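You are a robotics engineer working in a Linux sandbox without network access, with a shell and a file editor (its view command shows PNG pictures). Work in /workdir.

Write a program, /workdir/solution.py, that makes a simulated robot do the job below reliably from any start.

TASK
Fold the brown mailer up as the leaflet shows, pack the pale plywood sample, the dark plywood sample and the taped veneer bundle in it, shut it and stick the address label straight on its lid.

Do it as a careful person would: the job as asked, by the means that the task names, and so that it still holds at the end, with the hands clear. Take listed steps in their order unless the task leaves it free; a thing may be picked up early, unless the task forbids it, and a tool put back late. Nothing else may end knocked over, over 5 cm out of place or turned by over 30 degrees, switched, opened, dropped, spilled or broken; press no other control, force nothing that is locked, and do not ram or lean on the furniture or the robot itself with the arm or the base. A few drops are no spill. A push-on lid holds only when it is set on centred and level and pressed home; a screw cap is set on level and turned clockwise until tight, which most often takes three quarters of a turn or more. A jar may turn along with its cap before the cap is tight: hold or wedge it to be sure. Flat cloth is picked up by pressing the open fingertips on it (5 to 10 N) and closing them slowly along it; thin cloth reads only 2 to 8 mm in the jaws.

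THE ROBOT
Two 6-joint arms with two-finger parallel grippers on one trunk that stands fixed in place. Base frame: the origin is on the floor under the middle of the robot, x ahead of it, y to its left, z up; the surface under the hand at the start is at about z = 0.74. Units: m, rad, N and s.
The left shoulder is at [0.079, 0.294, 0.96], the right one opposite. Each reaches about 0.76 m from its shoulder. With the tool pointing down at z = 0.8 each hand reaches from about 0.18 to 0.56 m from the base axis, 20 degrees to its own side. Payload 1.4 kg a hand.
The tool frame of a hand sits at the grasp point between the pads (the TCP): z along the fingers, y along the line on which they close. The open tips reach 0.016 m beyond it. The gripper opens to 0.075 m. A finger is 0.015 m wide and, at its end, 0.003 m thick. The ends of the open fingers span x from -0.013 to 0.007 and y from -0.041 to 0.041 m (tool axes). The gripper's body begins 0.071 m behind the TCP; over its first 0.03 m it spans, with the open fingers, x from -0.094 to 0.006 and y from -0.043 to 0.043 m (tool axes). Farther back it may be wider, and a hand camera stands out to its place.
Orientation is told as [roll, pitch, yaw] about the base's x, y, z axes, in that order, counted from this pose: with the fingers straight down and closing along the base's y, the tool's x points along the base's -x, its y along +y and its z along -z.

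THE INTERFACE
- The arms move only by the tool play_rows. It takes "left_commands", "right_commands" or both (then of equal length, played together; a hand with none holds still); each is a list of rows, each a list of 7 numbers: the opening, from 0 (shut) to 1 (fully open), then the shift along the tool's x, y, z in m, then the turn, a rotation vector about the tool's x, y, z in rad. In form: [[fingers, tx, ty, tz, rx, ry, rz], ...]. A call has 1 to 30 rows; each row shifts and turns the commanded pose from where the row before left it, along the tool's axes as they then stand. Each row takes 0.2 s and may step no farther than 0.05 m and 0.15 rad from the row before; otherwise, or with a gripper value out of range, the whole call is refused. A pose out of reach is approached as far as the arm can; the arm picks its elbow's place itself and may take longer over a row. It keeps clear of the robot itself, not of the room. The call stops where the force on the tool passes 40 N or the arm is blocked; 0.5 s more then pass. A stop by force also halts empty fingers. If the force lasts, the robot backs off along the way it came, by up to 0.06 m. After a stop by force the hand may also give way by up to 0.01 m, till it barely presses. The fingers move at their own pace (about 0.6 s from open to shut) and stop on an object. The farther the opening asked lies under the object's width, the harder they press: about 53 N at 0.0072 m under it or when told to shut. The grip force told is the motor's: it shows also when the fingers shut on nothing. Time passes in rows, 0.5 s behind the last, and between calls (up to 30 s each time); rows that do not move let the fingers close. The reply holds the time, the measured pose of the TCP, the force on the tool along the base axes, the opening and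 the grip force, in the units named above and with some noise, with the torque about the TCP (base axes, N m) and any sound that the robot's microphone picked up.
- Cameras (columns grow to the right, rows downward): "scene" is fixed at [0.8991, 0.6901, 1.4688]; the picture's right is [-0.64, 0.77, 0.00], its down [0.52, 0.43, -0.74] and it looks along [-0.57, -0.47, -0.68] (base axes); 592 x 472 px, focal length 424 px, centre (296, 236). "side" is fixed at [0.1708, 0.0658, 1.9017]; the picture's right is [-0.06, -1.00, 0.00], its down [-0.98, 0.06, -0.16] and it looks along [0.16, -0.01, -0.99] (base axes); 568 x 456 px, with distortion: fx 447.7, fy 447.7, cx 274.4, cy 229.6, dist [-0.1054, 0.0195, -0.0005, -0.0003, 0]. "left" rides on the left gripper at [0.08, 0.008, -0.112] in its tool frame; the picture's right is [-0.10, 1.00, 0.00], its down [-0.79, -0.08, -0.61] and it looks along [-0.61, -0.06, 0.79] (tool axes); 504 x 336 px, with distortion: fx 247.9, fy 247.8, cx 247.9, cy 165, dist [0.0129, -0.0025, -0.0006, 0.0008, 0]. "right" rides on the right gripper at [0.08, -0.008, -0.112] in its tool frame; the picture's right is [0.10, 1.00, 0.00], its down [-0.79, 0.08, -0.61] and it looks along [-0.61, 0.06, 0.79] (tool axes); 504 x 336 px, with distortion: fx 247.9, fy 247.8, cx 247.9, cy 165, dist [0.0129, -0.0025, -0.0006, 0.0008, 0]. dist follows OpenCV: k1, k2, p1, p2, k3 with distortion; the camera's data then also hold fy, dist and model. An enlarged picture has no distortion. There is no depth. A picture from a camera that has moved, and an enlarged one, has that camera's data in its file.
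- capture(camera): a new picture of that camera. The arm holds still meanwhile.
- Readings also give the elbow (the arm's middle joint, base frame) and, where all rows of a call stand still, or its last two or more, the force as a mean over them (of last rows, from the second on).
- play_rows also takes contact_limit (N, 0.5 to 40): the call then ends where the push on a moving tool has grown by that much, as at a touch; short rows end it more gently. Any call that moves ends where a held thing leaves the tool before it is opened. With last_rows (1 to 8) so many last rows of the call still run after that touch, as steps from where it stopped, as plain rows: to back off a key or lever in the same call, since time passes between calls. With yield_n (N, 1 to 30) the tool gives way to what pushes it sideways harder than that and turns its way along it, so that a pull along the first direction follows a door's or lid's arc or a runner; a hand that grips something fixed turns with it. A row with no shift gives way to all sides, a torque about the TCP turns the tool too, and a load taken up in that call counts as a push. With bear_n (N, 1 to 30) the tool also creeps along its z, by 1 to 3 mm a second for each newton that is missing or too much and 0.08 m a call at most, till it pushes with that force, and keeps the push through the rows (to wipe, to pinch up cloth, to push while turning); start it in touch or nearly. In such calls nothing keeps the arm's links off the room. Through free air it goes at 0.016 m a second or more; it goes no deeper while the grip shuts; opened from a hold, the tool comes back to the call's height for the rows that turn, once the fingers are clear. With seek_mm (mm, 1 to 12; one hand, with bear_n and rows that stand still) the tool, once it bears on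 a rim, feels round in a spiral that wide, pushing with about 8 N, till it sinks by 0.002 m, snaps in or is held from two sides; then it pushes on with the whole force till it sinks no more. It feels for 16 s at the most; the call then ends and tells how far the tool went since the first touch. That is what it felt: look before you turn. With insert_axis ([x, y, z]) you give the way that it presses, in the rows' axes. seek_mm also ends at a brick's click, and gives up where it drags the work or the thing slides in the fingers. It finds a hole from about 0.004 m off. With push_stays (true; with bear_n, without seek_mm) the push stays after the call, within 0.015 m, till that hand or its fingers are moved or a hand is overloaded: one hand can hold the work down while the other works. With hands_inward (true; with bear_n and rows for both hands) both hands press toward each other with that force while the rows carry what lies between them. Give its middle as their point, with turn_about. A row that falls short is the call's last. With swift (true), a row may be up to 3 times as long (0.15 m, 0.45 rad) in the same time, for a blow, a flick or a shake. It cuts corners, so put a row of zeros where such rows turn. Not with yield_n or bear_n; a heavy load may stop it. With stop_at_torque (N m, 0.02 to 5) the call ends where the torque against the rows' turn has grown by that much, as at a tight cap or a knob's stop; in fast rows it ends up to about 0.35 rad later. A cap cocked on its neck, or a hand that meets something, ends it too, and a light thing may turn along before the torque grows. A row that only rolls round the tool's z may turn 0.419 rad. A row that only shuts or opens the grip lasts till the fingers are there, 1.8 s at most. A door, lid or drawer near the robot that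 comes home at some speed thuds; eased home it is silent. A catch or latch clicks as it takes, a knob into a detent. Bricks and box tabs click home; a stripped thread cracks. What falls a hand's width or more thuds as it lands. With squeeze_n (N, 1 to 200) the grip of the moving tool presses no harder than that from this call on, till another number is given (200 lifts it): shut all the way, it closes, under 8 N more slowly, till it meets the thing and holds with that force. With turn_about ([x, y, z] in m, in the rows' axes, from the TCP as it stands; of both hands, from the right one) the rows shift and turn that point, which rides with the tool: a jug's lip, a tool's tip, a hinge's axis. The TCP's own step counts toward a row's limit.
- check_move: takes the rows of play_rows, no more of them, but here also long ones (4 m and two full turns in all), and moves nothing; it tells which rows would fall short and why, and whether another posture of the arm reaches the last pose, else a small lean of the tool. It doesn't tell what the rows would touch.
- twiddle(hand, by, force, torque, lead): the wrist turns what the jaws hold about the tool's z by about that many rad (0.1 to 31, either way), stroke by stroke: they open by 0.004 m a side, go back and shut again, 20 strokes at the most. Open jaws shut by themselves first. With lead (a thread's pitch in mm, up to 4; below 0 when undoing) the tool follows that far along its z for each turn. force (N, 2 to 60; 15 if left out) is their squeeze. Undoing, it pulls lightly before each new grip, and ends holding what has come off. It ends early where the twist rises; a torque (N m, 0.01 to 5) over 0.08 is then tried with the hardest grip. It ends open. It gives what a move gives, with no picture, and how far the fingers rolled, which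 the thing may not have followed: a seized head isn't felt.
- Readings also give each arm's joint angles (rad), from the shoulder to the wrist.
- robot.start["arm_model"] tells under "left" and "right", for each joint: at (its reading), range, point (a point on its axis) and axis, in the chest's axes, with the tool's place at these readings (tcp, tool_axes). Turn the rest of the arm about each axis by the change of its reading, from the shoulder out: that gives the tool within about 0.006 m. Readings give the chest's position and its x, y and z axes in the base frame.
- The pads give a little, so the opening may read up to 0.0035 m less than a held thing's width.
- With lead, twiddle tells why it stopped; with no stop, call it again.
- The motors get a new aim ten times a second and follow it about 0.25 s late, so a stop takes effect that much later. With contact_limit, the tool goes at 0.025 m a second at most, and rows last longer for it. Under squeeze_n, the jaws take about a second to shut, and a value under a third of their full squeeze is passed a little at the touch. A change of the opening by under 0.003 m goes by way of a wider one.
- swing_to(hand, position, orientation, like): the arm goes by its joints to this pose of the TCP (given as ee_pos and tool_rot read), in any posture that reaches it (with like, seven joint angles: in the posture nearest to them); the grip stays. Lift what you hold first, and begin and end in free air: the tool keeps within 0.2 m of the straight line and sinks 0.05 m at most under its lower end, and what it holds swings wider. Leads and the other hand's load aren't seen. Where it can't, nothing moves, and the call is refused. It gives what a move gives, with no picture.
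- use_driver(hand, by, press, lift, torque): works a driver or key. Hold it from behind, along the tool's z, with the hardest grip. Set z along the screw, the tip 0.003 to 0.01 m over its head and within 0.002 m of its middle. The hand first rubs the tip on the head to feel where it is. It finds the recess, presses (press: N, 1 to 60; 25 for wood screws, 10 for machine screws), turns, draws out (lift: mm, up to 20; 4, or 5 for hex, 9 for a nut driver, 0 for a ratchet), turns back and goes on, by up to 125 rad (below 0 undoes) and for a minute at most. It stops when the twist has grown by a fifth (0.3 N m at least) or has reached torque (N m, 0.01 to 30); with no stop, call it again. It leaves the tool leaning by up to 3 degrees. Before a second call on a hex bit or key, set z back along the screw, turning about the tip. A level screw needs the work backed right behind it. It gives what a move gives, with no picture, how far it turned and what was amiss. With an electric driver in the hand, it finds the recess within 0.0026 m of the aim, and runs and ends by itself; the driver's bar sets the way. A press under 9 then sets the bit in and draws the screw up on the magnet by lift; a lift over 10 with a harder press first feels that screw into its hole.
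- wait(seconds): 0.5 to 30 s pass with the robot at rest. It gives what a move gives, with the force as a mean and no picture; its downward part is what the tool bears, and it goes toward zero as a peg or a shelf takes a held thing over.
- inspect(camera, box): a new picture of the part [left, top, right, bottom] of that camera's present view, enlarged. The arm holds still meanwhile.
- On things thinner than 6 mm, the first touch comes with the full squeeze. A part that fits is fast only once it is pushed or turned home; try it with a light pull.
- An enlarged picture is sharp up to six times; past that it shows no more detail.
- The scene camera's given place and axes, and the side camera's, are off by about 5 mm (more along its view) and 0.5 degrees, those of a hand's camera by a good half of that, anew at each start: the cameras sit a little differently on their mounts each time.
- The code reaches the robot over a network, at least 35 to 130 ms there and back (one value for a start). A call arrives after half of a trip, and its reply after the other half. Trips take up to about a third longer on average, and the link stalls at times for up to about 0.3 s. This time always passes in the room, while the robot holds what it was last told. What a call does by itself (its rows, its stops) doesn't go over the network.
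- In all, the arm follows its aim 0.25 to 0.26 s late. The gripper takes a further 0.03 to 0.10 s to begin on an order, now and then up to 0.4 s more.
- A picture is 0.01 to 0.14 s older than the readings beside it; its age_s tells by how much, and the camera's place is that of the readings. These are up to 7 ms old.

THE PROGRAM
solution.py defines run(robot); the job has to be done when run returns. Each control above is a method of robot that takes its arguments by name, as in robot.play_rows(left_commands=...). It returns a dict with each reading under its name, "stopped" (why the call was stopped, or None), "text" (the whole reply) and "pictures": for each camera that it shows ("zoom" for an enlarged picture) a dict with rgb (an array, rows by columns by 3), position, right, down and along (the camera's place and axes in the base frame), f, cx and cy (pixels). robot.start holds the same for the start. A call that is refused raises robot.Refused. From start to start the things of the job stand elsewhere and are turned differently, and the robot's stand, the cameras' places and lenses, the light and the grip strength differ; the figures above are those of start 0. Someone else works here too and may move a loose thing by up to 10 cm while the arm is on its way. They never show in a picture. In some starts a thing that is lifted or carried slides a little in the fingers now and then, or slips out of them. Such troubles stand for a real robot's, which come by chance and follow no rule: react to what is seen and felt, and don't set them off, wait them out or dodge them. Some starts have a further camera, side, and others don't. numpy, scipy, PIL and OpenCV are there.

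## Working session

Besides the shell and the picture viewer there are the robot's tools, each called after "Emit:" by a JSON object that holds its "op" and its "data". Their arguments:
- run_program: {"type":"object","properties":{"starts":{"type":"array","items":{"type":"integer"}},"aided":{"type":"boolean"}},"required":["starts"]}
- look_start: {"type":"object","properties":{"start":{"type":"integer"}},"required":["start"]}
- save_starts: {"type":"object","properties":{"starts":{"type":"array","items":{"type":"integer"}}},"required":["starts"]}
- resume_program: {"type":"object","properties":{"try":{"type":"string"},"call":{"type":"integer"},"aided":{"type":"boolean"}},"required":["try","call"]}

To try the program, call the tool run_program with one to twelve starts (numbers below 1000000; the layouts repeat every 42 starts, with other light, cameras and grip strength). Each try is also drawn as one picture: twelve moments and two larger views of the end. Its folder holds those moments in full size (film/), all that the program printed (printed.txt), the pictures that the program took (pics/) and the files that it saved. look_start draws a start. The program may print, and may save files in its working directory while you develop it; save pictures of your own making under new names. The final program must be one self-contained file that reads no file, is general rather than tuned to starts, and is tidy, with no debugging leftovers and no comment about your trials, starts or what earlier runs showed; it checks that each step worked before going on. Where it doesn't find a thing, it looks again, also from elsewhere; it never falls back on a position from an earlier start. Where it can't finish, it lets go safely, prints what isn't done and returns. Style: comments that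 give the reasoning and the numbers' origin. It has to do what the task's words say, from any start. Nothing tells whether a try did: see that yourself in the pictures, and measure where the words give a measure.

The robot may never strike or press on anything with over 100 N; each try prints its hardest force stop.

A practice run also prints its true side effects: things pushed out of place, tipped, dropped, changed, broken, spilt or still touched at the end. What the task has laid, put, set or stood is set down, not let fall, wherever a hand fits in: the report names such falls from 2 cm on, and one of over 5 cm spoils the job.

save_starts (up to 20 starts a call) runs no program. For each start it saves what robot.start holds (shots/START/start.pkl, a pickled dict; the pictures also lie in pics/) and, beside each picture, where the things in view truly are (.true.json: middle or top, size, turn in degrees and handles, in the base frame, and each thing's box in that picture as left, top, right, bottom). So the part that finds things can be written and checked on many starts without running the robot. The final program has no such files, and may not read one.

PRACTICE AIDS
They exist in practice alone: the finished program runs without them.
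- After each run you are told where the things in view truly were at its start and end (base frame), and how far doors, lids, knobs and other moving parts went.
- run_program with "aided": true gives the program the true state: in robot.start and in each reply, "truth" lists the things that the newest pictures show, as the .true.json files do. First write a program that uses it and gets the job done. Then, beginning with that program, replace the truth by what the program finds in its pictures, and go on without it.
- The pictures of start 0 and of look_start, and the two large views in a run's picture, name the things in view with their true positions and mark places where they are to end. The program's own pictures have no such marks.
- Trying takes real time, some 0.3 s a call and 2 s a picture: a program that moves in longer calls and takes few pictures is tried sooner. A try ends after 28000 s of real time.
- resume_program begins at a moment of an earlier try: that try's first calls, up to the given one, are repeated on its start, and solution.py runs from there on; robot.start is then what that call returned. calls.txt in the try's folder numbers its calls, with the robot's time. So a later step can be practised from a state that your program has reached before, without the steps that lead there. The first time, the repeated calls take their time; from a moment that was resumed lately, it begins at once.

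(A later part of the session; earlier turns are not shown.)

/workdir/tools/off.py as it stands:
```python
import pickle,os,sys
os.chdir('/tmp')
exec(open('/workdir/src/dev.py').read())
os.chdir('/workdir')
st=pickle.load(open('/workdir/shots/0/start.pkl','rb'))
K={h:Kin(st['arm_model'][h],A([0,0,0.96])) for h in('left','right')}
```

```bash
cd /workdir; cat src/ops.py
```

```text
STIFF={'fw':.45,'bw':.5,'l':.45,'tf':.43,'fe':.145,'be':.145,'ow':.3,'wt':.3,'iw':.3,'lw':.27}
def stiffness(n): return STIFF.get(n) or STIFF[n[1:]]
def moment(n,th,rest): return 1000*stiffness(n)*rad(max(0,min(th-rest,.36*th+10)))
def sprung(th): return max(0,min(.6*th,.75*(th-18)))
def bent(ang,**k): return dict(ang,**k)
class Hinge:
    """the crease of panel n, abreast of its point x, y"""
    def __init__(s,ang,n,x,y):
        parent,at,out,_=PANELS[n]; R,t=fold(ang)[parent]; s.r=(A([x,y])-at)@out; s.name=n; s.x,s.y=x,y
        s.c=R@[*(A([x,y])-s.r*A(out)),1.5]+t; s.e=R@[*out,0]; s.n=R[:,2]
    def out(s,th): return s.e*np.cos(rad(th))+s.n*np.sin(rad(th))
    def at(s,th,r,off): return s.c+r*s.out(th)-(off+1.5)*s.out(th+90)
    def polar(s,p,off):
        a,b=(p-s.c)@s.e,(p-s.c)@s.n; r=np.hypot(a,b); return (deg(np.arctan2(b,a)+np.arcsin(min(1,(off+1.5)/r)))+90)%360-90,r
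def between(x,xs,Rs):
    u=np.interp(x,xs,range(len(xs))); i=min(int(u),len(xs)-2); return Rs[i]@expm((u-i)*logm(Rs[i].T@Rs[i+1]))
def grab(b,h,way,N=12):
    """takes the front wall from above, sets it upright and leans on it"""
    g=wall_grip(way,b.ang['fw'],28); travel(b,h,g.but(p=g.p-55*g.R[:,2]),28); b.go({h:g},v=14); b.grip(h,0,hold=3,squeeze_n=50); b.show('grab',[h])
    b.go({h:[g.but(g=0,F=-6*Z),wall_grip(way,UPRIGHT,0,N)]},v=8,w=.06,tag='handle'); b.handle=way
def hold(b,h,g,N=16):
    if hasattr(g,'way'): return grab(b,h,g.way)
    travel(b,h,g.but(p=g.p-45*g.R[:,2]),g.g); b.go({h:g.by(0,0,10)}); b.go({h:g.by(0,0,0)},v=6); b.go({h:g.but(F=-N*Z)},tag='hold')
def unhold(b,h,far=45):
    if b.handle:
        g=wall_grip(b.handle,UPRIGHT,28); b.handle=None; b.go({h:g.but(g=0,F=-3*Z)}); b.go({h:g},rows=4,squeeze_n=200); return b.go({h:g.but(p=g.p-55*g.R[:,2])},v=20)
    g=b.goal(h).but(F=0*Z); b.go({h:[g,g.but(p=g.p-far*g.R[:,2])]})
def park(b,*hands):
    for h in hands or NAME:
        travel(b,h,WATCH,75)
        if b.arm[h].astray or np.abs(b.arm[h].qm-b.arm[h].q).max()>.02: b.anchor(h)
def sweep(b,h,p,Rs,offs,rest,step,most):
    """carries the finger round the crease. The arm is soft, so it leans on with most of the crease's force, and adds what its lag shows to be missing"""
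    H=p.H; aimed=None; th=p.ths[0]; extra=0; along=lambda a,v:np.interp(a,p.ths,v)
    for i in range(24):
        th,r=H.polar(b.at(h),along(th+step/2,offs))
        if th>p.ths[-1]-2: break
        if aimed is not None:
            lag=aimed-th
            if extra>=most and lag>.8*asked: break
            extra=np.clip(extra+.02*most*(lag-1)*r/50,-.3*most,most)
        aimed=min(th+step,p.ths[-1]+2); asked=aimed-th; mid=(th+2*aimed)/3; want=along(aimed,p.radii)
        F=(.75*moment(H.name,aimed,rest)/want+extra)*(H.out(mid+90)-H.out(mid)*np.tan(rad(12*np.clip((r-want)/5+1,0,1.6))))
        b.go({h:G(H.at(aimed,r+np.clip(want-r,-5,3),along(aimed,offs))+along(aimed,p.shifts)*p.axis,between(aimed,p.ths,Rs),0,F)},v=8,tag=f'{H.name}{th:.0f}r{r:.0f}x{extra:.0f}')
    return th
class Push:
    """a fold by one finger tip: the way in, the sweep from first to goal with the tip at the panel's points spot(angle), and the way back out"""
    def __init__(s,b,n,spot,first,goal,enter,leave,also=(),along=lambda th:{}):
        s.H=Hinge(b.ang,n,*spot(first)); s.k=len(enter); s.ths=np.linspace(first,goal,int((goal-first)/24)+2); s.axis=np.cross(s.H.e,s.H.n)
        hinges=[Hinge(b.ang,n,*spot(th)) for th in s.ths]; s.radii=[e.r for e in hinges]; s.shifts=[(e.c-s.H.c)@s.axis for e in hinges]
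        s.after=bent(b.ang,**{n:max(sprung(goal),b.ang[n]) if goal>100 else goal-6}); back=np.linspace(goal,s.after[n],4)[1:]
        at=lambda th,gap,where:Contact(n,*where,bent(b.ang,**{n:th},**along(th)),gap,also,most=np.interp(th,[60,110],[30,13]) if also else 13)
        s.stages=enter+[at(th,0,spot(th)) for th in s.ths]+[at(th,gap,spot(goal)) for th,gap in zip(back,(1,2,10))]+leave(s.after)
def plan_push(b,pushes,near):
    best=(np.inf,)
    for p in pushes: best=team(b,p.stages,near and(lambda P:near(P,p)),best)
    if len(best)==1: return None
    return *best,[p for p in pushes if p.stages is best[3]][0]
def pause(b,seconds):
    while seconds>0: b.last={**b.last,**b.r.wait(seconds=min(30,seconds))}; seconds-=30
    b.truth()
def push(b,pushes,near,step=11,most=7,dwell=0,more=0):
    plan=plan_push(b,pushes,near)
    if not plan: raise Short('no plan')
    cost,h,g,stages,goals,p=plan; n=p.H.name; rest=b.ang[n]; j=p.k+len(p.ths); log('plan',n,round(cost,1),NAME[h],p.H.x,'hold',g.p,g.R[:,2].round(1),g.g)
    travel(b,h,goals[0],0); hold(b,-h,g)
    for s,e in zip(stages[1:p.k+1],goals[1:]):
        if e.p[2]<9 and not isinstance(s,Contact): b.exact(h,e,1.5,v=15,tag='in')
        else: b.go({h:e.but(F=.6*s.n*moment(n,s.ang[n],rest)/norm(e.p-p.H.c)) if isinstance(s,Contact) else e},v=10 if isinstance(s,Contact) else 20,tag='in')
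    sweep(b,h,p,[e.R for e in goals[p.k:j]],[s.off(e.R[None])[0] for s,e in zip(stages[p.k:j],goals[p.k:])],rest,step,most)
    if more:
        e=b.goal(h).but(p=b.at(h)); N=norm(e.F); b.go({h:e.but(F=-(N+2)*Z+.2*e.F*[1,1,0])},tag='down'); unhold(b,-h,110); park(b,-h); b.show('alone')
        for k in range(2,more+1,2): b.go({h:e.but(p=b.at(h),F=-(N+2+k)*Z)},tag='more')
    b.zoom('scene',p.H.c,400); pause(b,dwell); b.show('top'); F=b.goal(h).F
    b.go({h:[e.but(F=u*norm(F)*s.n) for e,s,u in zip(goals[j:j+3],stages[j:],(.35,.12,0))]},v=9,tag='out'); b.go({h:goals[j+3:]},v=25)
    if not more: unhold(b,-h)
def front_pushes(b,goal=140):
    r=b.ang['fw']; a=bent(b.ang,fw=max(r,14)); out=[]
    for x in(45,-45):
        enter=[Stage([x,-142,60],b.ang),Stage([x,-138,8],b.ang),Stage([x,-119,6.5+max(0,r-20)*.6],a,{'fw':12})] if r<40 else [Stage([x,-135,80],b.ang),Contact('fw',x,-108,b.ang,14)]
        out.append(Push(b,'fw',lambda th:(x,np.interp(th,[32,70,100,140],[-114,-108,-108,-114])),max(r+8,32) if r<40 else r,goal,enter,lambda e:[Stage([x,-105,100],e)]))
    return out
def back_pushes(b,goal=140,x=80,give=.5):
    r=b.ang['bw']; out=[]
    for s,n in((1,'r'),(-1,'l')):
        lid=('l',n+'lw',n+'be'); P=lambda ang,x,y,z:on(ang,'bw',s*x,y,z); soft={k:60 for k in('bw',*lid)}; a=bent(b.ang,bw=max(r,44))
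        enter=[Stage(P(b.ang,200,160,30),b.ang),Stage(P(b.ang,165,150,-14),b.ang),Stage(P(b.ang,125,140,-22),b.ang,soft),Stage(P(a,98,126,-24),a,soft)]
        out.append(Push(b,'bw',lambda th:(s*x,116),max(r,58) if r<50 else r,goal,enter,lambda e:[Stage(P(e,130,136,-22),e,soft),Stage(P(e,190,140,-20),e)],lid,lambda th:{'l':min(b.ang['l'],-give*max(0,th-110))}))
    return out
def ear_pushes(b,n,goal=150):
    """the finger slides down the ear as it folds it, which draws the wall in; a level finger would push the wall back out"""
    s=1 if n[0]=='r' else -1; k=1 if n[1]=='b' else -1; r=b.ang[n]; out=[]
    for y in((80,) if k>0 else(88,98)):
        H=Hinge(b.ang,n,s*150,k*y); clear=lambda e:Stage(H.at(e[n],H.r+12,28)+45*Z,e)
        out.append(Push(b,n,lambda th:(s*150,k*np.interp(th,[70,goal],[y,75])),r,goal,[clear(b.ang),Contact(n,s*150,k*y,b.ang,16)],lambda e:[clear(e)]))
    return out
def near_hinge(P,p):
    d=P-p.H.c; return (np.abs(d@np.cross(p.H.e,p.H.n))/50)**2+norm(d[:,:2],axis=1)/40
def pinch_goals(c,out,cam,reach,beta,least,rest,lead):
    ax=np.cross(out,Z); R0=frame(-Z*np.cos(rad(beta))-cam*np.sin(rad(beta)),cam); t0=max(least,rest-lead); span=reach*np.cos(rad(rest-max(t0,0)))+4.5; low=2.7+5*np.sin(rad(abs(beta)))
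    def pose(t,o,F=0): return G(c-4.5*out+low*Z,rot(ax,t)@R0,o,-F*Z,TIP-Y*np.sign(R0[:,1]@out)*(o/2+1.2))
    return pose,t0,span,rot(ax,rest)@Z
def plan_pinch(b,n,spots,lean=26,lead=20,low=-2.4):
    rest=b.ang[n]; best=(np.inf,); tilts=np.arange(0,61,6)
    for c,out,reach,touch in spots:
        for h in NAME:
            for cam in(np.cross(out,Z),np.cross(Z,out)):
                for beta in(lean-6,lean,lean+6):
                    pose,t0,span,up=pinch_goals(A(c,float),out,cam,reach,beta,low,rest,lead); worst=0
                    for t in [t0,*tilts[tilts>t0]]:
                        g=pose(t,span); cost=rate(b,h,g.p[None],g.R[None],span,bent(b.ang,**{n:max(t,rest)}),touch,g.pt)[2][0]; worst=max(worst,cost)
                        if worst==np.inf: break
                        total=worst+(60-t)/5+((beta-lean)/6)**2
                        if t>=max(24,rest+12) and total<best[0]: best=total,h,pose,t0,span,up,out,t,beta
    return best
def pinch(b,n,spots,squeeze=12,press=16,pull=3,most=60,**k):
    """lifts panel n: one finger stands just inside the crease, the other grips the free edge, and the hand tilts about the first"""
    best=plan_pinch(b,n,spots,**k)
    if len(best)==1: raise Short('no pinch')
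    total,h,pose,t0,span,up,out,top,beta=best; top=min(top,most); log('pinch',n,round(total,1),NAME[h],'top',top,'beta',beta,pose(0,0).p,pose(0,0).R[:,0]); a=b.arm[h]; rest=b.ang[n]
    o=min(75,span+8); g=pose(t0,o).by(*-2*out); travel(b,h,g.by(*(35+rest*.5)*up),o); F=-press*Z-pull*out
    b.go({h:g.by(*(12+rest*.6)*up)}); b.exact(h,g.by(0,0,4),v=5); b.go({h:g.but(F=-7*Z)},rows=2)
    b.go({h:pose(t0,span-2,7)},rows=2,squeeze_n=squeeze,tag='shut')
    b.go({h:pose(t0,span-2,press)}); b.go({h:pose(t0,span-10).but(F=F)}); o=a.opening
    for t in np.linspace(t0,top,int((top-t0)/11)+2)[1:]:
        b.go({h:pose(t,o).but(g=span-14,F=F)},w=.035,tag='tilt')
        if a.opening<span-12.5: break
    back=max(t0,.64*(t-16)-8); b.go({h:pose(back,o,press).but(g=span-14)},w=.09); g=pose(back,min(75,o+5))
    b.go({h:[g.but(F=-3*Z),g.but(p=g.p-50*g.R[:,2])]},v=20,tag='off',squeeze_n=200)
def ear_pose(way,t,o,y,F=0):
    s,k,cam,beta=way; out=k*Y; R0=frame(-Z*np.cos(rad(beta))-cam*X*np.sin(rad(beta)),cam*X)
    return G([s*126,k*y,2.7+5*np.sin(rad(beta))],rot(k*X,t)@R0,o,-F*Z,TIP-Y*np.sign(R0[:,1]@out)*(o/2+1.2))
def ear_stages(b,n,top):
    k=1 if n=='bw' else -1; rest=b.ang[n]; t0=max(-2.4,rest-20); ways=[(s,k,cam,beta) for s in(1,-1) for cam in(1,-1) for beta in(20,26,32,38)]; like=A([((w[3]-28)/12)**2 for w in ways])
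    touch={e+p:45 for e in'rl' for p in(n[0]+'e','ow','lw')}; stages=[Posed([ear_pose(w,t0,70,58).by(0,0,45+rest*.6) for w in ways],b.ang,touch,like)]
    return ways,stages+[Posed([ear_pose(w,t,o,y) for w in ways],bent(b.ang,**{n:max(rest,t+rest-max(t0,0))}),touch) for t,o,y in[(t0,70,58)]+[(t,55,63) for t in np.linspace(t0,top,5)[1:]]]
def plan_ear(b,n):
    best=(np.inf,)
    for top in(60,50,40):
        ways,stages=ear_stages(b,n,top); k=ways[0][1]; plan=team(b,stages,lambda P:norm((P-[0,k*30,0])[:,:2],axis=1)/60)
        if plan[0]+(60-top)/4<best[0]: best=plan[0]+(60-top)/4,plan[1],plan[2],ways[stages[0].goals.index(plan[4][0])],top
        if best[0]<(70-top)/4+2: break
    return best
def raise_by_ear(b,n,dwell=20):
    plan=plan_ear(b,n)
    if len(plan)==1: raise Short('no ear')
    cost,h,g,way,top=plan; log('ear',n,round(cost,1),NAME[h],way,top,'hold',g.p,g.R[:,2].round(1),g.g); a=b.arm[h]; P=lambda *e:ear_pose(way,*e); rest=b.ang[n]
    travel(b,h,P(0,70,58).by(0,0,45+rest*.6),70); hold(b,-h,g)
    for i in range(10):
        t=(-2.4,-3.4,-1.4)[i%3] if rest<5 else rest-4; up=rot(way[1]*X,rest)@Z
        b.go({h:P(t,69,58).by(*12*up)}); b.exact(h,P(t,69,57).by(0,0,4),v=5); b.go({h:P(t,69,57,6)},rows=2)
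        b.go({h:P(t,60,58,8)},rows=2,squeeze_n=10); b.go({h:P(t,62,58,8).but(g=52)},tag='shut'); t+=7
        b.go({h:P(t,a.opening,121-a.opening,8).but(g=50)},w=.035,tag='tilt'); b.go({h:P(t,55,64.6,5).but(g=43)},rows=3,hold=1,squeeze_n=35,tag='clamp')
        for goal in np.linspace(t,top,5)[1:]:
            if a.opening<49: break
            b.go({h:P(goal,55,64.6-goal/20,5).but(g=43).by(0,0,goal/40)},w=.05,tag='tilt'); t=goal
        held=a.opening>49
        if held: pause(b,dwell); t=.55*t-3; b.go({h:P(t,55,63,2).but(g=43).by(0,0,1.5)},w=.07,tag='back')
        e=P(t,62,63).by(0,0,1.5); b.go({h:e},squeeze_n=200,tag='open'); b.go({h:e.but(p=e.p-20*e.R[:,2])},v=8,tag='off'); log('EAR',i,held,b.ang[n])
        if held: break
    b.go({h:e.but(p=e.p-55*e.R[:,2])}); unhold(b,-h)
def back_spots(b): x=116+min(b.ang['bw'],30)/4; return [([s*x,61.5,0],Y,60.6,{n+k:45 for k in('be','ow','lw')}) for s,n in((1,'r'),(-1,'l'))]
def front_spots(b): return [([x,-61.5,0],-Y,64,{'fw':45,'base':20}) for x in(50,-50)]
def moved(b,pose): c=copy.copy(b); c.set(*pose); return c
def drag(b,x,y,yaw,N=11,v=12,gain=1.2):
    """one hand presses the base with open fingers and slides the mailer to a new pose"""
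    P0=A([*b.c[:2],b.yaw]); P1=P0+gain*(A([x,y,yaw])-P0); n=int(max(norm((P1-P0)[:2])/25,abs(yaw-b.yaw)/6))+1; P=np.linspace(P0,P1,n+1); best=(np.inf,)
    R=np.tile(LEANS[56],(3,1,1)); p=np.repeat([[0,0,4.5],[40,0,4.5],[-40,0,4.5]],len(LEANS[56]),0)
    for h in NAME:
        qs,_,costs=zip(*[rate(moved(b,pose),h,p,R,72,b.ang,{'base':20}) for pose in np.linspace(P0,P1,5)])
        c=np.max(costs,0)+(1+R[:,2,2])*10+np.abs(p[:,0])/40+np.where(np.ptp(qs,axis=0)[:,5]>3,np.inf,0); i=c.argmin()
        if c[i]<best[0]: best=c[i],h,G(p[i],R[i],72)
    if len(best)==1: raise Short('no drag')
    m,h,g=best; log('drag',m,h,g.p,g.R[:,2]); hold(b,h,g,N); M=A([rot(Z,a) for a in P[:,2]])
    W=(np.c_[P[:,:2],np.full(n+1,TABLE)]+M@g.p-b.c)@b.M; d=np.gradient(W,axis=0); d/=np.maximum(norm(d,axis=1),8)[:,None]
    path=[G(w,b.M.T@m@g.R,g.g,-N*Z+.33*N*u) for w,m,u in zip(W,M,d)]; b.go({h:path+[path[-1].but(F=-N*Z)]},v=v,w=v/200,tag='drag'); unhold(b,h); b.box()
def side_spots(b,n): s=1 if n=='r' else -1; return [([s*173.1,0,0],s*X,62.7,{n+k:45 for k in('ow','wt','iw')})]
ROLL=((15,4,4,45,55,1.2),(35,6,6,45,55,1.5),(60,7,6,45,55,1.7),(80,7,6,45,55,2),(90,8,7,45,55,2.5),(90,28,12,42,55,3),(90,50,12,30,48,4),(90,68,8,17,36,6.5),(90,90,5,10,26,12),(90,90,30,11.5,16,12),(90,90,55,16,8,10),(90,90,72,25,2,7),(90,90,82,35,0,5),(90,90,88,43,0,4))
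def roll_stages(b,n,dr=0):
    """the side flap is raised and rolled in by the inner finger, r from the inner wall's crease; the outer finger comes to back the outer wall"""
    s=1 if n=='r' else -1; ways=[(beta,cam,y) for beta in(0,10,20,30,40) for cam in(-1,1) for y in(0,-12,-22)]; like=A([(beta/30)**2+abs(y+10)/24 for beta,_,y in ways])
    touch={n+k:70 for k in('ow','wt','iw','fe','be')}; names=[n+k for k in('ow','wt','iw')]; stages=[]; now=bent(b.ang,fw=UPRIGHT)
    def add(x,z,t,o,ang,F=(0,0)):
        goals=[]
        for beta,cam,y in ways:
            R=rot(Y,s*t)@rot(X,beta)@frame(-Z,cam*Y); goals.append(G([s*x,y,z],R,o,[s*F[0],0,F[1]],TIP-Y*np.sign(s*R[0,1])*o/2))
        stages.append(Posed(goals,ang,touch,like/10))
    x,_,z=on(now,n+'iw',s*235.8,0,0)*[s,1,1]; z=max(6.5,z-20); add(x+30,z+45,50,0,now); add(x+20,z+2,55,0,now); add(x-14,z,55,0,now)
    for ow,wt,iw,r,t,f in ROLL:
        ang=bent(now,**dict(zip(names,(ow,wt,iw))),**({'bw':90} if wt>80 else {})); R,t0=fold(ang)[n+'iw']; p=(R@[s*(173.1+r+dr*(r<20)),0,-1.5]+t0)*[s,1,1]
        add(p[0],p[2],t,(ow>85)*min(75,(105-p[0])/np.cos(rad(t))),ang,f*(R[:,2]*[s,1,1])[::2] if wt<60 else(-2,-f))
    add(95,22,0,12,ang,(0,-2)); add(88,85,0,24,ang)
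    return stages
def roll(b,n,dr=0,dwell=8,lift=34):
    stages=roll_stages(b,n,dr); plan=team(b,stages,None); s=1 if n=='r' else -1
    if len(plan)==1: raise Short('no plan')
    cost,h,g,_,goals=plan; log('plan roll',n,round(cost,1),NAME[h],goals[-1].p,goals[-1].R[:,2],goals[-1].R[:,0],'hold',g.way); clicks=b.clicks
    travel(b,h,goals[0],0); hold(b,-h,g); b.go({-h:[g,g.by(0,0,lift)]},v=8,tag='lift')
    b.go({h:goals[1]},v=15); b.go({h:goals[2]},v=6,tag='under',squeeze_n=30); dF=0*Z
    b.go({-h:[g,g.but(F=-13*Z)],h:goals[3]},v=6,tag='lower')
    for i,e in enumerate(goals[3:-1]):
        for k in range(1+2*(i>6)):
            b.go({h:e.but(F=e.F+dF)},v=6 if i>6 else 8,w=.07,tag=f'roll{i}'); need=b.need(h)*([1,1,1] if i<7 else[0,1,1]); dF=dF*([1,1,1] if i<7 else[0,1,1])+.6*need; dF*=min(1,8/norm(dF))
            if norm(need)<1.5: break
        if i==8: pause(b,dwell); b.show('dwelt')
    b.grip(h,0,hold=3); b.show('shut'); b.zoom('scene',(0,0,40),330); log('ROLLED',b.clicks-clicks,[b.ang[n+k] for k in('ow','wt','iw')]); unhold(b,-h)
    if b.ang[n+'wt']<84 and b.clicks==clicks:
        b.go({h:e.but(p=b.at(h,e.pt),g=11,F=0*Z)},rows=3,squeeze_n=6); p=np.repeat([[s*100,y,68.] for y in(-48,-38,30,45)],len(POSES),0); R=np.tile(POSES,(4,1,1)); other=b.balls(h)
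        _,B,c=rate(b,-h,p,R,0,b.ang,{n+k:25 for k in('ow','wt','iw','fe','be')}); ok=np.flatnonzero(c<np.inf); c[ok]+=crowd(apart(B[ok],other)+12)
        c[ok]+=np.where((norm(B[ok][:,:,None]-other,axis=-1)-RADIUS-RADIUS[:,None]).min((1,2))<6,np.inf,0); log('presser',c.min(),p[c.argmin()],R[c.argmin()][:,2])
        if c.min()<np.inf: hold(b,-h,G(p[c.argmin()],R[c.argmin()]),22); b.grip(h,0,hold=3); b.zoom('scene',(0,0,40),330); b.show('pressed'); log('PRESSED',b.clicks-clicks,[b.ang[n+k] for k in('ow','wt','iw')]); unhold(b,-h); park(b,-h)
    b.go({h:e.but(F=0*Z,g=0)}); b.grip(h,20,squeeze_n=200); b.go({h:goals[-1]},v=20,squeeze_n=200,tag='up'); b.show('done')
def carry(b,x,y,yaw):
    """one hand takes the front wall from above and slides the mailer to a new pose"""
    P=np.linspace([*b.c[:2],b.yaw],[x,y,yaw],int(max(norm(b.c[:2]-[x,y])/25,abs(yaw-b.yaw)/6))+2); Rw,t=fold(b.ang)['fw']; up=-Rw[:,1]; touch={'fw':60}
    goals=[G(Rw@[u,-103,1.5]+t,rot(Rw[:,2],beta)@frame(-up,cam*X),26) for u in(30,-30) for beta in range(-40,41,10) for cam in(1,-1)]; best=(np.inf,)
    for h in NAME:
        p=A([g.p for g in goals]); R=A([g.R for g in goals]); c=rate(b,h,p+45*up,R,26,b.ang,touch)[2]+np.abs(R[:,:,2]@X)
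        c=c+np.max([rate(moved(b,pose),h,p,R,26,b.ang,touch)[2] for pose in P[np.linspace(0,len(P)-1,5).astype(int)]],0)
        if c.min()<best[0]: best=c.min(),h,goals[c.argmin()]
    if len(best)==1: raise Short('no carry')
    c,h,g=best; log('carry',c,h,g.p,g.R[:,2]); travel(b,h,g.by(*50*up),g.g); b.go({h:g},v=12); b.grip(h,0,hold=3,squeeze_n=30); b.show('held')
    path=[G((moved(b,pose).c+rot(Z,pose[2])@g.p-b.c)@b.M,b.M.T@rot(Z,pose[2])@g.R) for pose in P]; b.go({h:path},v=15,w=.07,tag='carry')
    b.grip(h,g.g,squeeze_n=200); e=path[-1].but(g=g.g); b.go({h:e.by(*50*(e.R@g.R.T@up))},v=20,tag='up'); b.box()
def cheapest(b,h,ways,like,touch):
    """ways[k][i] is the goal of way k at moment i; gives the cost of each way"""
    cost=A(like,float)
    for goals,t in zip(zip(*ways),touch): cost=cost+rate(b,h,A([g.p+g.R@(TIP-g.pt) for g in goals]),A([g.R for g in goals]),goals[0].g,b.ang,t)[2]
    return cost
def transfer(b,n,places,z=0):
    """takes sample n across its width and sets it down at the best of these places (pose and cost), z above the table"""
    grips=[(G([u,0,4+5*abs(np.sin(rad(beta)))],rot(Y,beta)@frame(-Z,cam*X),72),(beta/30)**2+abs(u)/15) for beta in range(-45,46,9) for cam in(1,-1) for u in(0,-14,14)]
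    ways=[]; like=[]
    for g,c in grips:
        for pose,k in places:
            for turn in(0,180):
                take=b.into(g,b.things[n]); put=b.into(g,(*pose[:2],pose[2]+turn)).by(0,0,z,g=56)
                ways.append([take,take.by(0,0,50),take.by(0,0,95),put.by(0,0,95-z),put.by(0,0,35),put]); like.append(c+k)
    cost,h,way=min(((c.min(),h,ways[c.argmin()]) for h in NAME for c in[cheapest(b,h,ways,like,[{n:40,'table':15}]*3+[{n:40,'table':15,'base':15}]*3)]),key=lambda e:e[0])
    if cost==np.inf: raise Short('no transfer')
    take,above,high,over,_,put=way; log('transfer',n,round(cost,1),NAME[h],take.p,take.R[:,2],put.p); travel(b,h,above,72); b.go({h:take},v=15,tag='at')
    b.grip(h,40,hold=3,squeeze_n=30); b.show('held'); b.go({h:high.but(g=40)},v=25); del b.blocks[n]; travel(b,h,over,load=58)
    b.go({h:put.by(0,0,25,g=40)},v=25); b.go({h:put.but(g=40,F=-2*Z)},v=6,tag='down'); b.grip(h,58,squeeze_n=200); b.go({h:over.but(g=58)},v=25,tag='up')
def label_grips():
    return [(G([0,-32,0],rot(Z,az)@aim(tilt,90,roll),36),((tilt-65)/15)**2+(az/25)**2) for tilt in(45,55,65,75,85) for az in(0,-20,20,-40,40) for roll in(90,-90)]
def take_label(b,place,z):
    ways=[]; like=[]
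    for g,c in label_grips():
        take=b.into(g,b.things['label']).by(0,0,75); put=b.into(g,place).by(0,0,z+3,g=0); back=-take.R[:,2]*[1,1,0]
        ways.append([take.by(*35*back),take,take.by(*30*back+50*Z,g=0),put.by(0,0,50),put]); like.append(c)
    c=cheapest(b,RIGHT,ways,like,[{'feeder':20}]*3+[{'base':20,'l':20}]*2); log('label',c.min(),ways[c.argmin()][1].R[:,2])
    if c.min()==np.inf: raise Short('no label')
    return ways[c.argmin()]
```

```bash
cd /workdir; cat src/plan.py src/end.py src/x10.py
```

```text
# ---- room for the hands ----
def half_planes(poly):
    hull=cv2.convexHull(A(poly,np.float32))[:,0]; d=np.roll(hull,-1,0)-hull; n=d[:,::-1]*[1,-1]/norm(d,axis=1)[:,None]
    return n.astype(np.float32),(n*hull).sum(1).astype(np.float32)
SIDES={n:half_planes(p[3]) for n,p in PANELS.items()}
# a finger as balls: x, z, radius (half its thickness there)
FINGER=A([(x,z,r) for z,r,xs in((6,2,(5,-9)),(-4,2.7,(4,-7,-16)),(-14,3.7,(3,-10,-22)),(-27,6.3,(1,-14,-28)),(-41,9.5,(-2,-20,-36)),(-55,11.5,(-5,-28,-52,-76))) for x in xs])
BODY=A([(x,y,-76,14) for x in(-80,-56,-32,-8) for y in(-31,0,31)]+[(-44,0,z,32) for z in(-108,-140,-172)]+[(82,0,-114,22),(50,0,-121,12),(20,0,-125,12)],float)
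FOREARM=np.linspace(0,1,6)[:,None]
RADIUS=np.r_[FINGER[:,2],FINGER[:,2],BODY[:,3],[38]*len(FOREARM)].astype(np.float32)
BEHIND=TIP[2]-np.r_[FINGER[:,1],FINGER[:,1],BODY[:,2],[-250]*len(FOREARM)]
WANT=np.clip(.11*BEHIND,1,20).astype(np.float32)
BULK=BEHIND>50
def balls(h,q,opening):
    p,R,O,_=fk(h,q); f=np.vstack([np.c_[FINGER[:,0],s*(opening/2+FINGER[:,2]),FINGER[:,1]] for s in(1,-1)]+[BODY[:,:3]])
    return np.concatenate([p[...,None,:]+f@np.swapaxes(R,-1,-2),O[...,2:3,:]+FOREARM*(O[...,3:4,:]-O[...,2:3,:])],-2).astype(np.float32)
class Block:
    def __init__(s,centre,yaw,half): s.c=A(centre,np.float32); s.R=rot(Z,yaw).astype(np.float32); s.half=A(half,np.float32)
    def away(s,P): return norm(np.maximum(np.abs((P-s.c)@s.R)-s.half,0),axis=-1)
ROBOT=[Block([0,0,885],0,[165,420,55])]
def room(b,B,ang,touch=(),detail=False,metric=False):
    """the least clearance of each set of balls B, as a share of what is wanted; the finger ends may touch the panels in touch"""
    gaps={'table':B[...,2]-TABLE,'robot':np.where(BEHIND<200,ROBOT[0].away(B),999),**{n:k.away(B) for n,k in b.blocks.items()}}; P=B.reshape(-1,3).T
    for n,(R,t) in fold(ang).items():
        side,reach=SIDES[n]; W=b.M@R@np.c_[np.r_[side.T,[0*reach]],Z]; d=W.T.astype(np.float32)@P-((b.c+b.M@t)@W+[*reach,1.5]).astype(np.float32)[:,None]
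        gaps[n]=(np.sqrt(np.maximum(d[:-1].max(0),0)**2+d[-1]**2)-1.5).reshape(B.shape[:-1])
    for n in touch: gaps[n][...,BEHIND<touch[n]]=999
    if metric: return np.minimum.reduce(list(gaps.values())).min(-1)
    if detail: return {n:(round(float(((g-RADIUS)/WANT).min()),1),int(BEHIND[((g-RADIUS)/WANT).argmin()])) for n,g in gaps.items() if ((g-RADIUS)/WANT).min()<1}
    return ((np.minimum.reduce(list(gaps.values()))-RADIUS)/WANT).min(-1)
def apart(B,C):
    """the gap between each arm B[k] and the other arm C"""
    if not B.size: return np.zeros(B.shape[:-2])
    B=B[...,BULK,:]; C=C[BULK]; d=(B*B).sum(-1)[...,None]+(C*C).sum(-1)-2*B@C.T
    return (np.sqrt(np.maximum(d,0))-RADIUS[BULK,None]-RADIUS[BULK]).min((-1,-2))
def cramp(share): return np.where(share<.3,np.inf,4*np.maximum(1.3-share,0)**2)
def crowd(gap): return np.where(gap<25,np.inf,(np.maximum(70-gap,0)/25)**2)
def rate(b,h,p,R,opening,ang,touch=(),pt=TIP):
    """joint angles, balls and cost of poses with the tool point pt at p; the cost is infinite where the arm can't be"""
    R=b.M@R; q,m=ik(h,b.c+p@b.M.T-R@pt-b.arm[h].cal[25:28],R); qr=q-b.arm[h].cal[:6]; m=deg(np.minimum(np.minimum(qr-LIM[:,0],LIM[:,1]-qr).min(-1),m+.05))
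    ok=m>4; B=np.zeros((len(q),len(RADIUS),3),np.float32); cost=np.full(len(q),np.inf)
    if ok.any(): B[ok]=balls(h,q[ok],opening)+b.arm[h].cal[25:28].astype(np.float32); cost[ok]=cramp(room(b,B[ok],ang,touch))+(np.maximum(18-m[ok],0)/10)**2
    return q,B,cost
POSES=A([aim(t,az,r) for t in range(0,85,12) for az in np.arange(0,360,360/max(1,round(30*np.sin(rad(t))))) for r in range(0,360,15)])
class Stage:
    """a place of the finger tips, the creases' angles at that moment, and how much of the fingers may touch which panels"""
    def __init__(s,p,ang,touch=(),opening=0,like=None): s.p=A(p,float); s.ang=ang; s.touch=touch; s.opening=opening; s.like=like
    def place(s,R): return s.p+0*R[:,0],s.like(R) if s.like else np.zeros(len(R))
END=A([(x,y*r,z,r) for x,z,r in [(5,13.5,1.4),(-2,13.5,1.4),*FINGER[:14]] for y in(1,-1)],np.float32)
class Contact(Stage):
    """the shut fingers lie against the outer face of panel n at its point x, y, or gap short of it, with their tip or else their flank"""
    def __init__(s,n,x,y,ang,gap=0,also=(),most=13):
        s.R,t=fold(ang)[n]; s.at=A([x,y,0]); s.n=s.R[:,2]; s.gap=gap; s.most=most
        Stage.__init__(s,s.R@s.at+t,ang,{k:60 for k in(n,*also)})
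    def off(s,R):
        L=(s.at+(END[:,:3]-TIP)@np.swapaxes(s.R.T@R,1,2)).astype(np.float32).reshape(-1,3); r=np.tile(END[:,3],len(R))
        over=np.any([(SIDES[k][0]@L[:,:2].T-SIDES[k][1][:,None]).max(0)<r for k in s.touch],0)
        return np.where(over,L[:,2]+r,0).reshape(len(R),-1).max(1,initial=0)
    def place(s,R): off=s.off(R); return s.p-(off+s.gap)[:,None]*s.n,np.where(off<s.most,(np.maximum(off-4,0)/(.3*s.most))**2,np.inf)
class Posed(Stage):
    """a stage of a few fixed ways of doing a step; goals has one goal for each way"""
    def __init__(s,goals,ang,touch=(),like=0): s.goals=goals; s.p=goals[0].p; s.ang=ang; s.touch=touch; s.opening=goals[0].g; s.like=like
def choices(b,h,stages):
    """for each stage the goals that this hand can take, their balls and cost, and the cost of coming from each goal of the stage before"""
    out=[]; before=None
    for s in stages:
        if isinstance(s,Posed): R=A([g.R for g in s.goals]); p=A([g.p+g.R@(TIP-g.pt) for g in s.goals]); like=s.like+np.zeros(len(R))
        else: R=POSES[ik(h,b.c+b.M@s.p-b.M@POSES@TIP,b.M@POSES)[1]>0]; p,like=s.place(R) if len(R) else(R[:,0],A([]))
        k=np.flatnonzero(like<np.inf); q,B,c=rate(b,h,p[k],R[k],s.opening,s.ang,s.touch); c+=like[k]; keep=np.argsort(c)[:min(400,(c<np.inf).sum())]
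        if not len(keep): log('   no pose',NAME[h],len(out)); return None
        k,q=k[keep],q[keep]; goals=[s.goals[i] if isinstance(s,Posed) else G(p[i],R[i],s.opening) for i in k]; step=None
        if before:
            turn=deg(np.arccos(np.clip((before[1].reshape(-1,9)@R[k].reshape(-1,9).T-1)/2,-1,1)))
            step=np.where(before[0][:,None]==k,0,np.inf) if isinstance(s,Posed) else np.where(turn<33,turn/30+(turn/25)**2,np.inf)
            step[np.abs(before[2][:,None]-q[:,5])>1.2]=np.inf
        out.append((goals,B[keep],c[keep],step)); before=k,R[k],q[:,5]
    return out
def chain(options,other=None,held=99):
    """the cheapest way through the stages (Viterbi): its cost and the goal at each"""
    total=None; back=[]
    for i,(_,B,c,step) in enumerate(options):
        if step is not None: t=total[:,None]+step; back.append(t.argmin(0)); c=c+t.min(0)
        if other is not None and i<held: ok=c<np.inf; c=c.copy(); c[ok]+=crowd(apart(B[ok],other))
        total=c
    way=[total.argmin()]
    for j in back[::-1]: way.append(j[way[-1]])
    return total.min(),[o[0][i] for o,i in zip(options,way[::-1])]
SPOTS=A([(x,y,4.5) for x in(-66,-44,-22,0,22,44,66) for y in(-44,-22,0,22,44)])
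LEANS={o:A([aim(t,az,r) for t in tilts for az in range(0,360,15 if o else 30) for r in rolls if t or not r]) for o,tilts,rolls in((56,(0,14,28,40),(0,180)),(0,(12,24,36,48),range(0,360,45)))}
def holders(b,h,stages,near,most=40):
    """ways for a hand to press on the base through these stages, the better and unlike ones first"""
    found=[]; angs=list({str(s.ang):s.ang for s in stages}.values()); angs.sort(key=lambda a:-sum(a.values())); angs.append({n:a+20*(n[1:] in('fe','be') and a>45) for n,a in angs[0].items()}); tips=A([b.c+b.M@s.p for s in stages],np.float32)
    for o,R in LEANS.items():
        p=np.repeat(SPOTS,len(R),0); R=np.tile(R,(len(SPOTS),1,1)); q,B,c=rate(b,h,p,R,o,angs[0],{'base':20}); worst=np.zeros(len(c))
        c+=near(p)+(1+R[:,2,2])*8+(56-o)/28; ok=np.flatnonzero(c<np.inf)
        c[ok]+=(np.maximum(110-(norm(B[ok][:,BULK,None]-tips,axis=-1).min(-1)-RADIUS[BULK]).min(-1),0)/25)**2; ok=ok[np.argsort(c[ok])[:500]]
        for ang in angs: worst[ok]=np.maximum(worst[ok],cramp(room(b,B[ok],ang,{'base':20})))
        found+=[(c[i]+2*worst[i],G(p[i],R[i],o),B[i]) for i in ok if worst[i]<np.inf]
    out=[]
    for f in sorted(found,key=lambda f:f[0]):
        if all(np.abs(f[2]-e[2])[BEHIND<200].max()>45 for e in out): out.append(f)
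        if len(out)==most: break
    return out
UPRIGHT=87
def wall_grip(way,fw,o=0,F=0):
    x,beta,cam=way; R,t=fold({'fw':fw})['fw']; g=G(R@[x,-100,1.5]+t,rot(R[:,2],beta)@frame(R[:,1],cam*X),o,-F*Z); g.way=way; return g
def handles(b,h,stages,most=30):
    """ways for a hand to hold the mailer by its front wall, from above, through these stages"""
    ways=[(x,beta,cam) for x in(-62,-32,32,62) for beta in range(-50,51,10) for cam in(1,-1)]; now=b.ang['fw']; touch={'fw':60}
    def cost(goals,o,ang): return rate(b,h,A([g.p for g in goals]),A([g.R for g in goals]),o,ang,touch)[1:]
    first=[wall_grip(w,now) for w in ways]; held=[wall_grip(w,UPRIGHT) for w in ways]; there=bent(b.ang,fw=UPRIGHT); B,c=cost(held,3,there)
    worst=np.max([cost([g.but(p=g.p-d*g.R[:,2]) for g in first],28,b.ang)[1] for d in(0,55)],0); ok=np.flatnonzero(c<np.inf)
    if not len(ok): return []
    for ang in {str(s.ang):s.ang for s in stages}.values(): c[ok]=np.maximum(c[ok],cramp(room(b,B[ok],bent(ang,fw=UPRIGHT),touch)))
    c+=worst+A([(beta/40)**2+(abs(x)-32)/40 for x,beta,_ in ways])
    return [(c[i],held[i],B[i]) for i in np.argsort(c)[:most] if c[i]<np.inf]
def team(b,stages,near,best=(np.inf,),held=99):
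    """which hand works and in what poses, and how the other holds the base down"""
    for h in NAME:
        options=choices(b,h,stages)
        if not options: continue
        alone=chain(options)[0]
        if alone>=best[0]: continue
        for c,g,B in holders(b,-h,stages[:held],near) if near else handles(b,-h,stages):
            if c+alone>=best[0]: break
            total,Rs=chain(options,B,held)
            if c+total<best[0]: best=c+total,h,g,stages,Rs
    return best
def travel(b,h,g,opening=None,load=0):
    """takes a hand to a goal in free air: straight by the joints if that is clear, else by way of one or two other postures"""
    a=b.arm[h]; R=b.M@g.R if isinstance(g,G) else None; o=a.g if opening is None else opening; rng=np.random.default_rng(0)
    q1=g if R is None else a.solve(b.c+b.M@g.p-R@g.pt,R,ik(h,b.c+b.M@g.p-R@g.pt,R)[0])[0]; other=b.balls(-h)
    def free(Q):
        B=balls(h,Q+a.cal[:6],max(o,a.g))+a.cal[25:28].astype(np.float32); share=np.minimum(room(b,B,b.ang),apart(B,other)/45)
        if load:
            p,R,_,_=fk(h,Q+a.cal[:6]); L=(p+R@TIP+a.cal[25:28]).astype(np.float32)[...,None,:]+0*B; share=np.minimum(share,(room(b,L,b.ang,metric=True)-load)/10)
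        return share
    ends=free(A([a.q,q1])); u=np.linspace(0,1,17)[1:-1,None,None]
    def clear(q0,q1,s0,s1):
        far=np.abs(q1-q0).max(-1); need=np.minimum(np.minimum(s0-.1+4*u[...,0]*far,s1-.1+4*(1-u[...,0])*far),1.6)
        return (free(q0+u*(q1-q0))>=need).all(0)
    way=[q1] if clear(a.q[None],q1[None],*ends)[0] else None
    if way is None:
        V=np.clip(a.q+rng.random((500,1))*(q1-a.q)+rng.normal(0,1,(500,6))*rng.uniform(.1,.7,(500,1))-[0,.2,.2,0,0,0],LIM[:,0]+.1,LIM[:,1]-.1)
        V=V[free(V)>1.6][:160]; first=clear(a.q,V,ends[0],2); last=clear(V,q1,2,ends[1]); d=lambda p,q:norm(p-q,axis=-1)
        pairs=sorted((d(a.q,V[i])+d(V[i],V[j])+d(V[j],q1)+.3*(i!=j),i,j) for i in np.flatnonzero(first) for j in np.flatnonzero(last))
        for _,i,j in pairs[:150]:
            if i==j or clear(V[i][None],V[j][None],2,2)[0]: way=[V[i],V[j],q1]; break
        else: raise Short(f'no way {NAME[h]} {ends} {first.sum()} {last.sum()}')
    b.joints({h:way},o)
def clasp(n,way,ang,o=0,back=0,F=(0,0,0)):
    """the jaws across panel n: their tips at its point, pointing along d in its plane"""
    at,d,cam=way; R,t=fold(ang)[n]; z=R@d; u=cam*R[:,2]; return G(R@[*at,1.5]+t-back*z,np.c_[np.cross(u,z),u,z],o,F)
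def wing_pushes(b,n,goal=156):
    """the finger takes the wing low down, where it has little leverage on the lid's crease"""
    s=1 if n[0]=='r' else -1; r=b.ang[n]; out=[]
    for x,y in((137,180),):
        H=Hinge(b.ang,n,s*x,y); clear=lambda e:Stage(H.at(e[n],H.r+30,28)+25*Z,e)
        out.append(Push(b,n,lambda th:(s*x,y),r,goal,[clear(b.ang),Contact(n,s*x,y,b.ang,16)],lambda e:[clear(e)],along=lambda th:{'l':b.ang['l']+7*np.cos(rad(th))*min(1,(th-r)/20)}))
    return out
def tuck_ways():
    return [(((s*x,y),[-s*np.sin(rad(lean)),-np.cos(rad(lean)),0],cam),(lean/90)**2) for lean,x,y in((0,0,260),(10,20,260),(20,25,261),(30,30,262),(40,36,263),(50,42,264),(60,48,266)) for s in(1,-1) for cam in(1,-1)]
def twist_stages(b,n,ways,path):
    ways,like=zip(*ways); angs=[b.ang]
    for k in path:
        a,e=angs[-1],bent(angs[-1],**k); m=int(max(abs(e[j]-a[j]) for j in k)/25)+1
        angs+=[{j:a[j]+(e[j]-a[j])*i/m for j in a} for i in range(1,m+1)]
    stage=lambda ang,*k:Posed([clasp(n,w,ang,*k) for w in ways],ang,{n:90},A(like)/6)
    return [stage(b.ang,28,62),stage(b.ang,28)]+[stage(a,3) for a in angs[1:]]+[stage(angs[-1],18),stage(angs[-1],18,62)]
def plan_twist(b,n,ways,path,near=None):
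    stages=twist_stages(b,n,ways,path)
    if near: return team(b,stages,near)
    best=(np.inf,)
    for h in NAME:
        options=choices(b,h,stages); cost,goals=chain(options) if options else(np.inf,0)
        if cost<best[0]: best=cost,h,None,stages,goals
    return best
def twist(b,n,ways,paths,near=None,press=0,dwell=14):
    """grips panel n and turns it about its creases; the first of the paths that the arm can follow is taken"""
    for path in paths:
        plan=plan_twist(b,n,ways,path,near)
        if len(plan)>1: break
    else: raise Short('no twist')
    cost,h,g,stages,goals=plan; log('plan twist',n,round(cost,1),NAME[h],path,goals[1].p,goals[1].R[:,2],goals[1].R[:,0],g and g.p); travel(b,h,goals[0],28)
    if g: hold(b,-h,g)
    b.go({h:goals[1]},v=12,tag='at'); b.grip(h,0,hold=3,squeeze_n=45); b.show('held')
    for i in range(2,len(goals)-2):
        before,now,after=(s.ang for s in stages[i-1:i+2]); b.go({h:goals[i].but(g=0,F=-press*fold(now)['l'][0][:,1])},v=10,w=.08,tag='twist')
        if any(before[k]<now[k]>after[k] for k in now): pause(b,dwell); b.show('top'); b.zoom('scene',(0,0,120),420)
    b.go({h:goals[-3].but(g=0)}); b.go({h:goals[-2]},hold=2,squeeze_n=200,tag='open'); b.go({h:goals[-1]},v=15,tag='off')
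    if g: unhold(b,-h)
def near_middle(P): return norm(P[:,:2],axis=1)/50
def close_stages(b,x=0,rB=40):
    """the open jaws straddle the lid's front edge, one tip on the lid and one on the tuck flap"""
    ways=[(x,lean,cam,more) for x in(0,35,-35) for lean in(0,15,-15,30,-30,40,-40) for cam in(1,-1) for more in(0,8)]; like=A([(lean/30)**2+abs(x)/50+more/16 for x,lean,_,more in ways]); stages=[]
    touch={'l':70,'tf':70}
    def add(th,phi,r,t,back=0,wider=0,press=0):
        ang=bent(b.ang,l=th,tf=phi,fw=90); T=fold(ang); goals=[]; nl=T['l'][0][:,2]; nt=T['tf'][0][:,2]
        for x,lean,cam,more in ways:
            R=rot(X,t+more)@rot(Y,lean)@frame(-Z,cam*X); u=R[:,1]*np.sign(R[1,1]); clear=abs(np.sin(rad(lean)))*5
            if press: p=on(ang,'l',x,124.3+r,-clear); o=wider; F=press*nl
            else:
                B=on(ang,'tf',x,244.2+r,-clear); o=(on(ang,'l',0,200,-clear)-B)@nl/(u@nl); p=B+o*u; rA=(p-on(ang,'l',x,124.3))@T['l'][0][:,1]
                Mt=.68*moment('tf',phi,b.ang['tf']); F=nt*Mt/r+nl*(not wider)*max(0,.9*moment('l',th,b.ang['l'])-Mt*(1+120*np.cos(rad(phi))/r))/rA; o=min(75,o+wider); p=B+o*u
            goals.append(G(p-back*R[:,2],R,o,F*(not back),TIP+(R.T@u)*o/2))
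        stages.append(Posed(goals,ang,touch,like/10))
    th,phi=b.ang['l'],b.ang['tf']; add(th,phi,45,0,40,20); add(th,phi,45,0,8,20)
    for e in((3,65,45,0,0,16),(6,85,45,0,0,12),(10,102,44,0,0,6),(16,112,43,0),(30,114,42,0),(45,114,rB,0),(56,114,rB,3),(61,114,rB,6),(66,112,rB-2,10)):
        if e[1]>phi: add(max(e[0],th+e[0]/3),*e[1:])
    for th,r,o,press in((70,62,75,4),(79,70,75,4),(88,78,75,4)): add(th,90,r,15,0,o,press)
    add(90,90,78,15,40,75,1)
    return stages
def solo_plan(b,stages):
    best=(np.inf,)
    for h in NAME:
        options=choices(b,h,stages); cost,goals=chain(options) if options else(np.inf,0)
        if cost<best[0]: best=cost,h,None,stages,goals
    return best
def close(b):
    plan=solo_plan(b,close_stages(b))
    if len(plan)==1: raise Short('no close')
    cost,h,_,stages,goals=plan; log('plan close',round(cost,1),NAME[h],goals[4].p,goals[4].R[:,2],[round(g.g) for g in goals]); travel(b,h,goals[0],goals[0].g); b.go({h:goals[1]},v=12,tag='at'); dF=0*Z
    for i,e in enumerate(goals[2:-1]):
        for k in range(3):
            b.go({h:e.but(F=e.F+dF)},v=7,w=.07,tag=f'close{i}'); need=b.need(h); dF=dF+.6*need; dF*=min(1,5/norm(dF))
            if norm(need)<1: break
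        if i in(2,4,6,7,8,9): b.zoom('scene',(0,0,80),320); b.last={**b.last,**b.r.capture(camera=NAME[-h])}
    b.go({h:e.but(p=b.at(h,e.pt),F=-12*Z)},tag='press'); pause(b,15); b.show('pressed'); b.go({h:e.but(p=b.at(h,e.pt),F=0*Z)}); b.go({h:goals[-1]},v=10,tag='off')
def pack(b):
    for n,(x,z) in zip(('pale','taped','dark'),((-30,3),(30,3),(0,21))):
        b.box(); b.blocks.pop('pale',0) if z>3 else 0; b.blocks.pop('taped',0) if z>3 else 0
        transfer(b,n,[(b.world(x,4,90),0)],z); park(b); look(b)
def stick(b):
    h=RIGHT; pre,take,up,over,put=take_label(b,b.world(20,0,0),66.5); P=take.p
    def see():
        b.zoom('scene',b.at(h),260); t=b.th['address label']; log('LAB',b.M.T@(A(t['centre'])*1000-b.c),t['yaw']-b.yaw,t['tilt'],t['size'])
    travel(b,h,pre,36); b.go({h:take},v=10,tag='at'); b.grip(h,0,hold=4,squeeze_n=20); b.show('held')
    b.go({h:take.by(*(up.p-P)*.3,g=0)},v=5,tag='peel'); b.go({h:up},v=8,tag='up'); travel(b,h,over); see(); b.go({h:put},v=6,tag='put'); see()
    R=LEANS[56]; p=np.tile([20,25,68.],(len(R),1)); _,B,c=rate(b,-h,p,R,40,b.ang,{'l':20}); ok=c<np.inf; c[ok]+=crowd(apart(B[ok],b.balls(h))); log('press',c.min())
    if c.min()==np.inf: raise Short('no press')
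    hold(b,-h,G(p[0],R[c.argmin()],40),10); see(); b.grip(h,10,hold=3); back=-put.R[:,2]*[1,1,0]; b.go({h:put.by(*(35*back+3*Z),g=10)},v=4,tag='off'); see(); b.go({h:put.by(*(45*back+50*Z),g=40)},tag='off'); unhold(b,-h); see()
LK=open('looks.pkl','wb')
def retreat(b):
    for h in NAME:
        if norm(b.at(h)[:2])<260 and b.at(h)[2]<260:
            g=b.goal(h).but(p=b.at(h),F=0*Z); b.go({h:g.but(g=min(75,b.arm[h].opening+14*(b.arm[h].opening>1)))},squeeze_n=200); g=b.goal(h); b.go({h:g.but(p=g.p-70*g.R[:,2])},v=20)
    b.handle=None; park(b)
def look(b):
    cams=[c for c in('side','scene','left','right') if c in b.cams or c=='scene']; seen=set()
    for c in cams: b.zoom(c,(0,10,70),560); seen|={t['name'] for t in b.last.get('truth',[])}
    b.box(); log('ANG',b.last['t'],{k:round(v) for k,v in b.ang.items() if abs(v)>2})
    pickle.dump(dict(t=b.last['t'],nz=b.nz,cams=cams,th=b.th,ang=b.ang,seen=seen,arm={h:dict(a.state(),qm=a.qm) for h,a in b.arm.items()}),LK); LK.flush()
def until(b,done,step,tries=3):
    for i in range(tries):
        if done and done(b.ang): return
        try: step(i); park(b); ok=True
        except Short as e: log('RETRY',e); retreat(b); ok=False
        look(b)
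        if ok and not done: return
    if not(done and done(b.ang)): raise Short('gave up')
def first(b,options,*a,**k):
    for pushes in options:
        try: return push(b,pushes,near_hinge,*a,**k)
        except Short as e:
            if str(e)!='no plan': raise
    raise Short('no plan')
def clear_away(b):
    for n,places in(('pale',[((420,440,0),0)]),('dark',[((540,540,30),0)]),('taped',[((340,-480,0),0)])):
        x,y,_=b.things[n]
        if abs(y)<300: transfer(b,n,places); park(b); b.zoom('scene',(0,0,0),1500); b.box()
def upheld(b): c=copy.copy(b); c.ang=bent(b.ang,fw=UPRIGHT); return c
def run(robot):
    b=Rig(robot); low=(-2.4,-3.3,-1.6); goals=(150,146,141)
    try:
        survey(b); park(b); look(b); clear_away(b); drag(b,425,20,b.yaw,gain=1.4); park(b); look(b)
        until(b,lambda a:a['bw']>22,lambda i:raise_by_ear(b,'bw'))
        until(b,lambda a:a['bw']>70,lambda i:first(b,(back_pushes(b,g) for g in goals),most=9,dwell=15))
        until(b,lambda a:a['fw']>11,lambda i:pinch(b,'fw',front_spots(b),low=low[i%3]),7)
        until(b,lambda a:a['fw']>66,lambda i:first(b,(front_pushes(b,g) for g in goals),most=9,dwell=15))
        until(b,None,lambda i:carry(b,430,0,-90))
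        for n in('rbe','rfe','lbe','lfe'): until(b,lambda a:a[n]>72,lambda i:push(b,ear_pushes(upheld(b),n,145),None,22,3,dwell=12))
        for n,y in(('r',50),('l',-50))[::1-2*(VAR==2)]:
            until(b,None,lambda i:carry(b,425,y,-90))
            def once(i):
                if b.ang['bw']<83: until(b,None,lambda i:push(b,back_pushes(upheld(b),94),None,8,3,dwell=2))
                roll(b,n,(0,-2,3,0)[VAR%4],(8,8,8,.5)[VAR%4])
            until(b,None,once,1)
        if min(b.ang['row'],b.ang['low'])<80: raise Short('not rolled')
        until(b,None,lambda i:carry(b,410,0,-90))
        for n in('rlw','llw'): until(b,lambda a:a[n]>65,lambda i:push(b,wing_pushes(b,n),None,16,4,dwell=12))
        pack(b)
        until(b,lambda a:a['tf']>42,lambda i:twist(b,'tf',tuck_ways(),[[{'tf':g,'l':-8},{'l':0,'tf':.6*g-3}] for g in(95,88,80)],press=3))
        until(b,None,lambda i:close(b)); pause(b,20); look(b)
        stick(b); park(b); look(b)
    except Short as e: log('FAIL',e); look(b)
```

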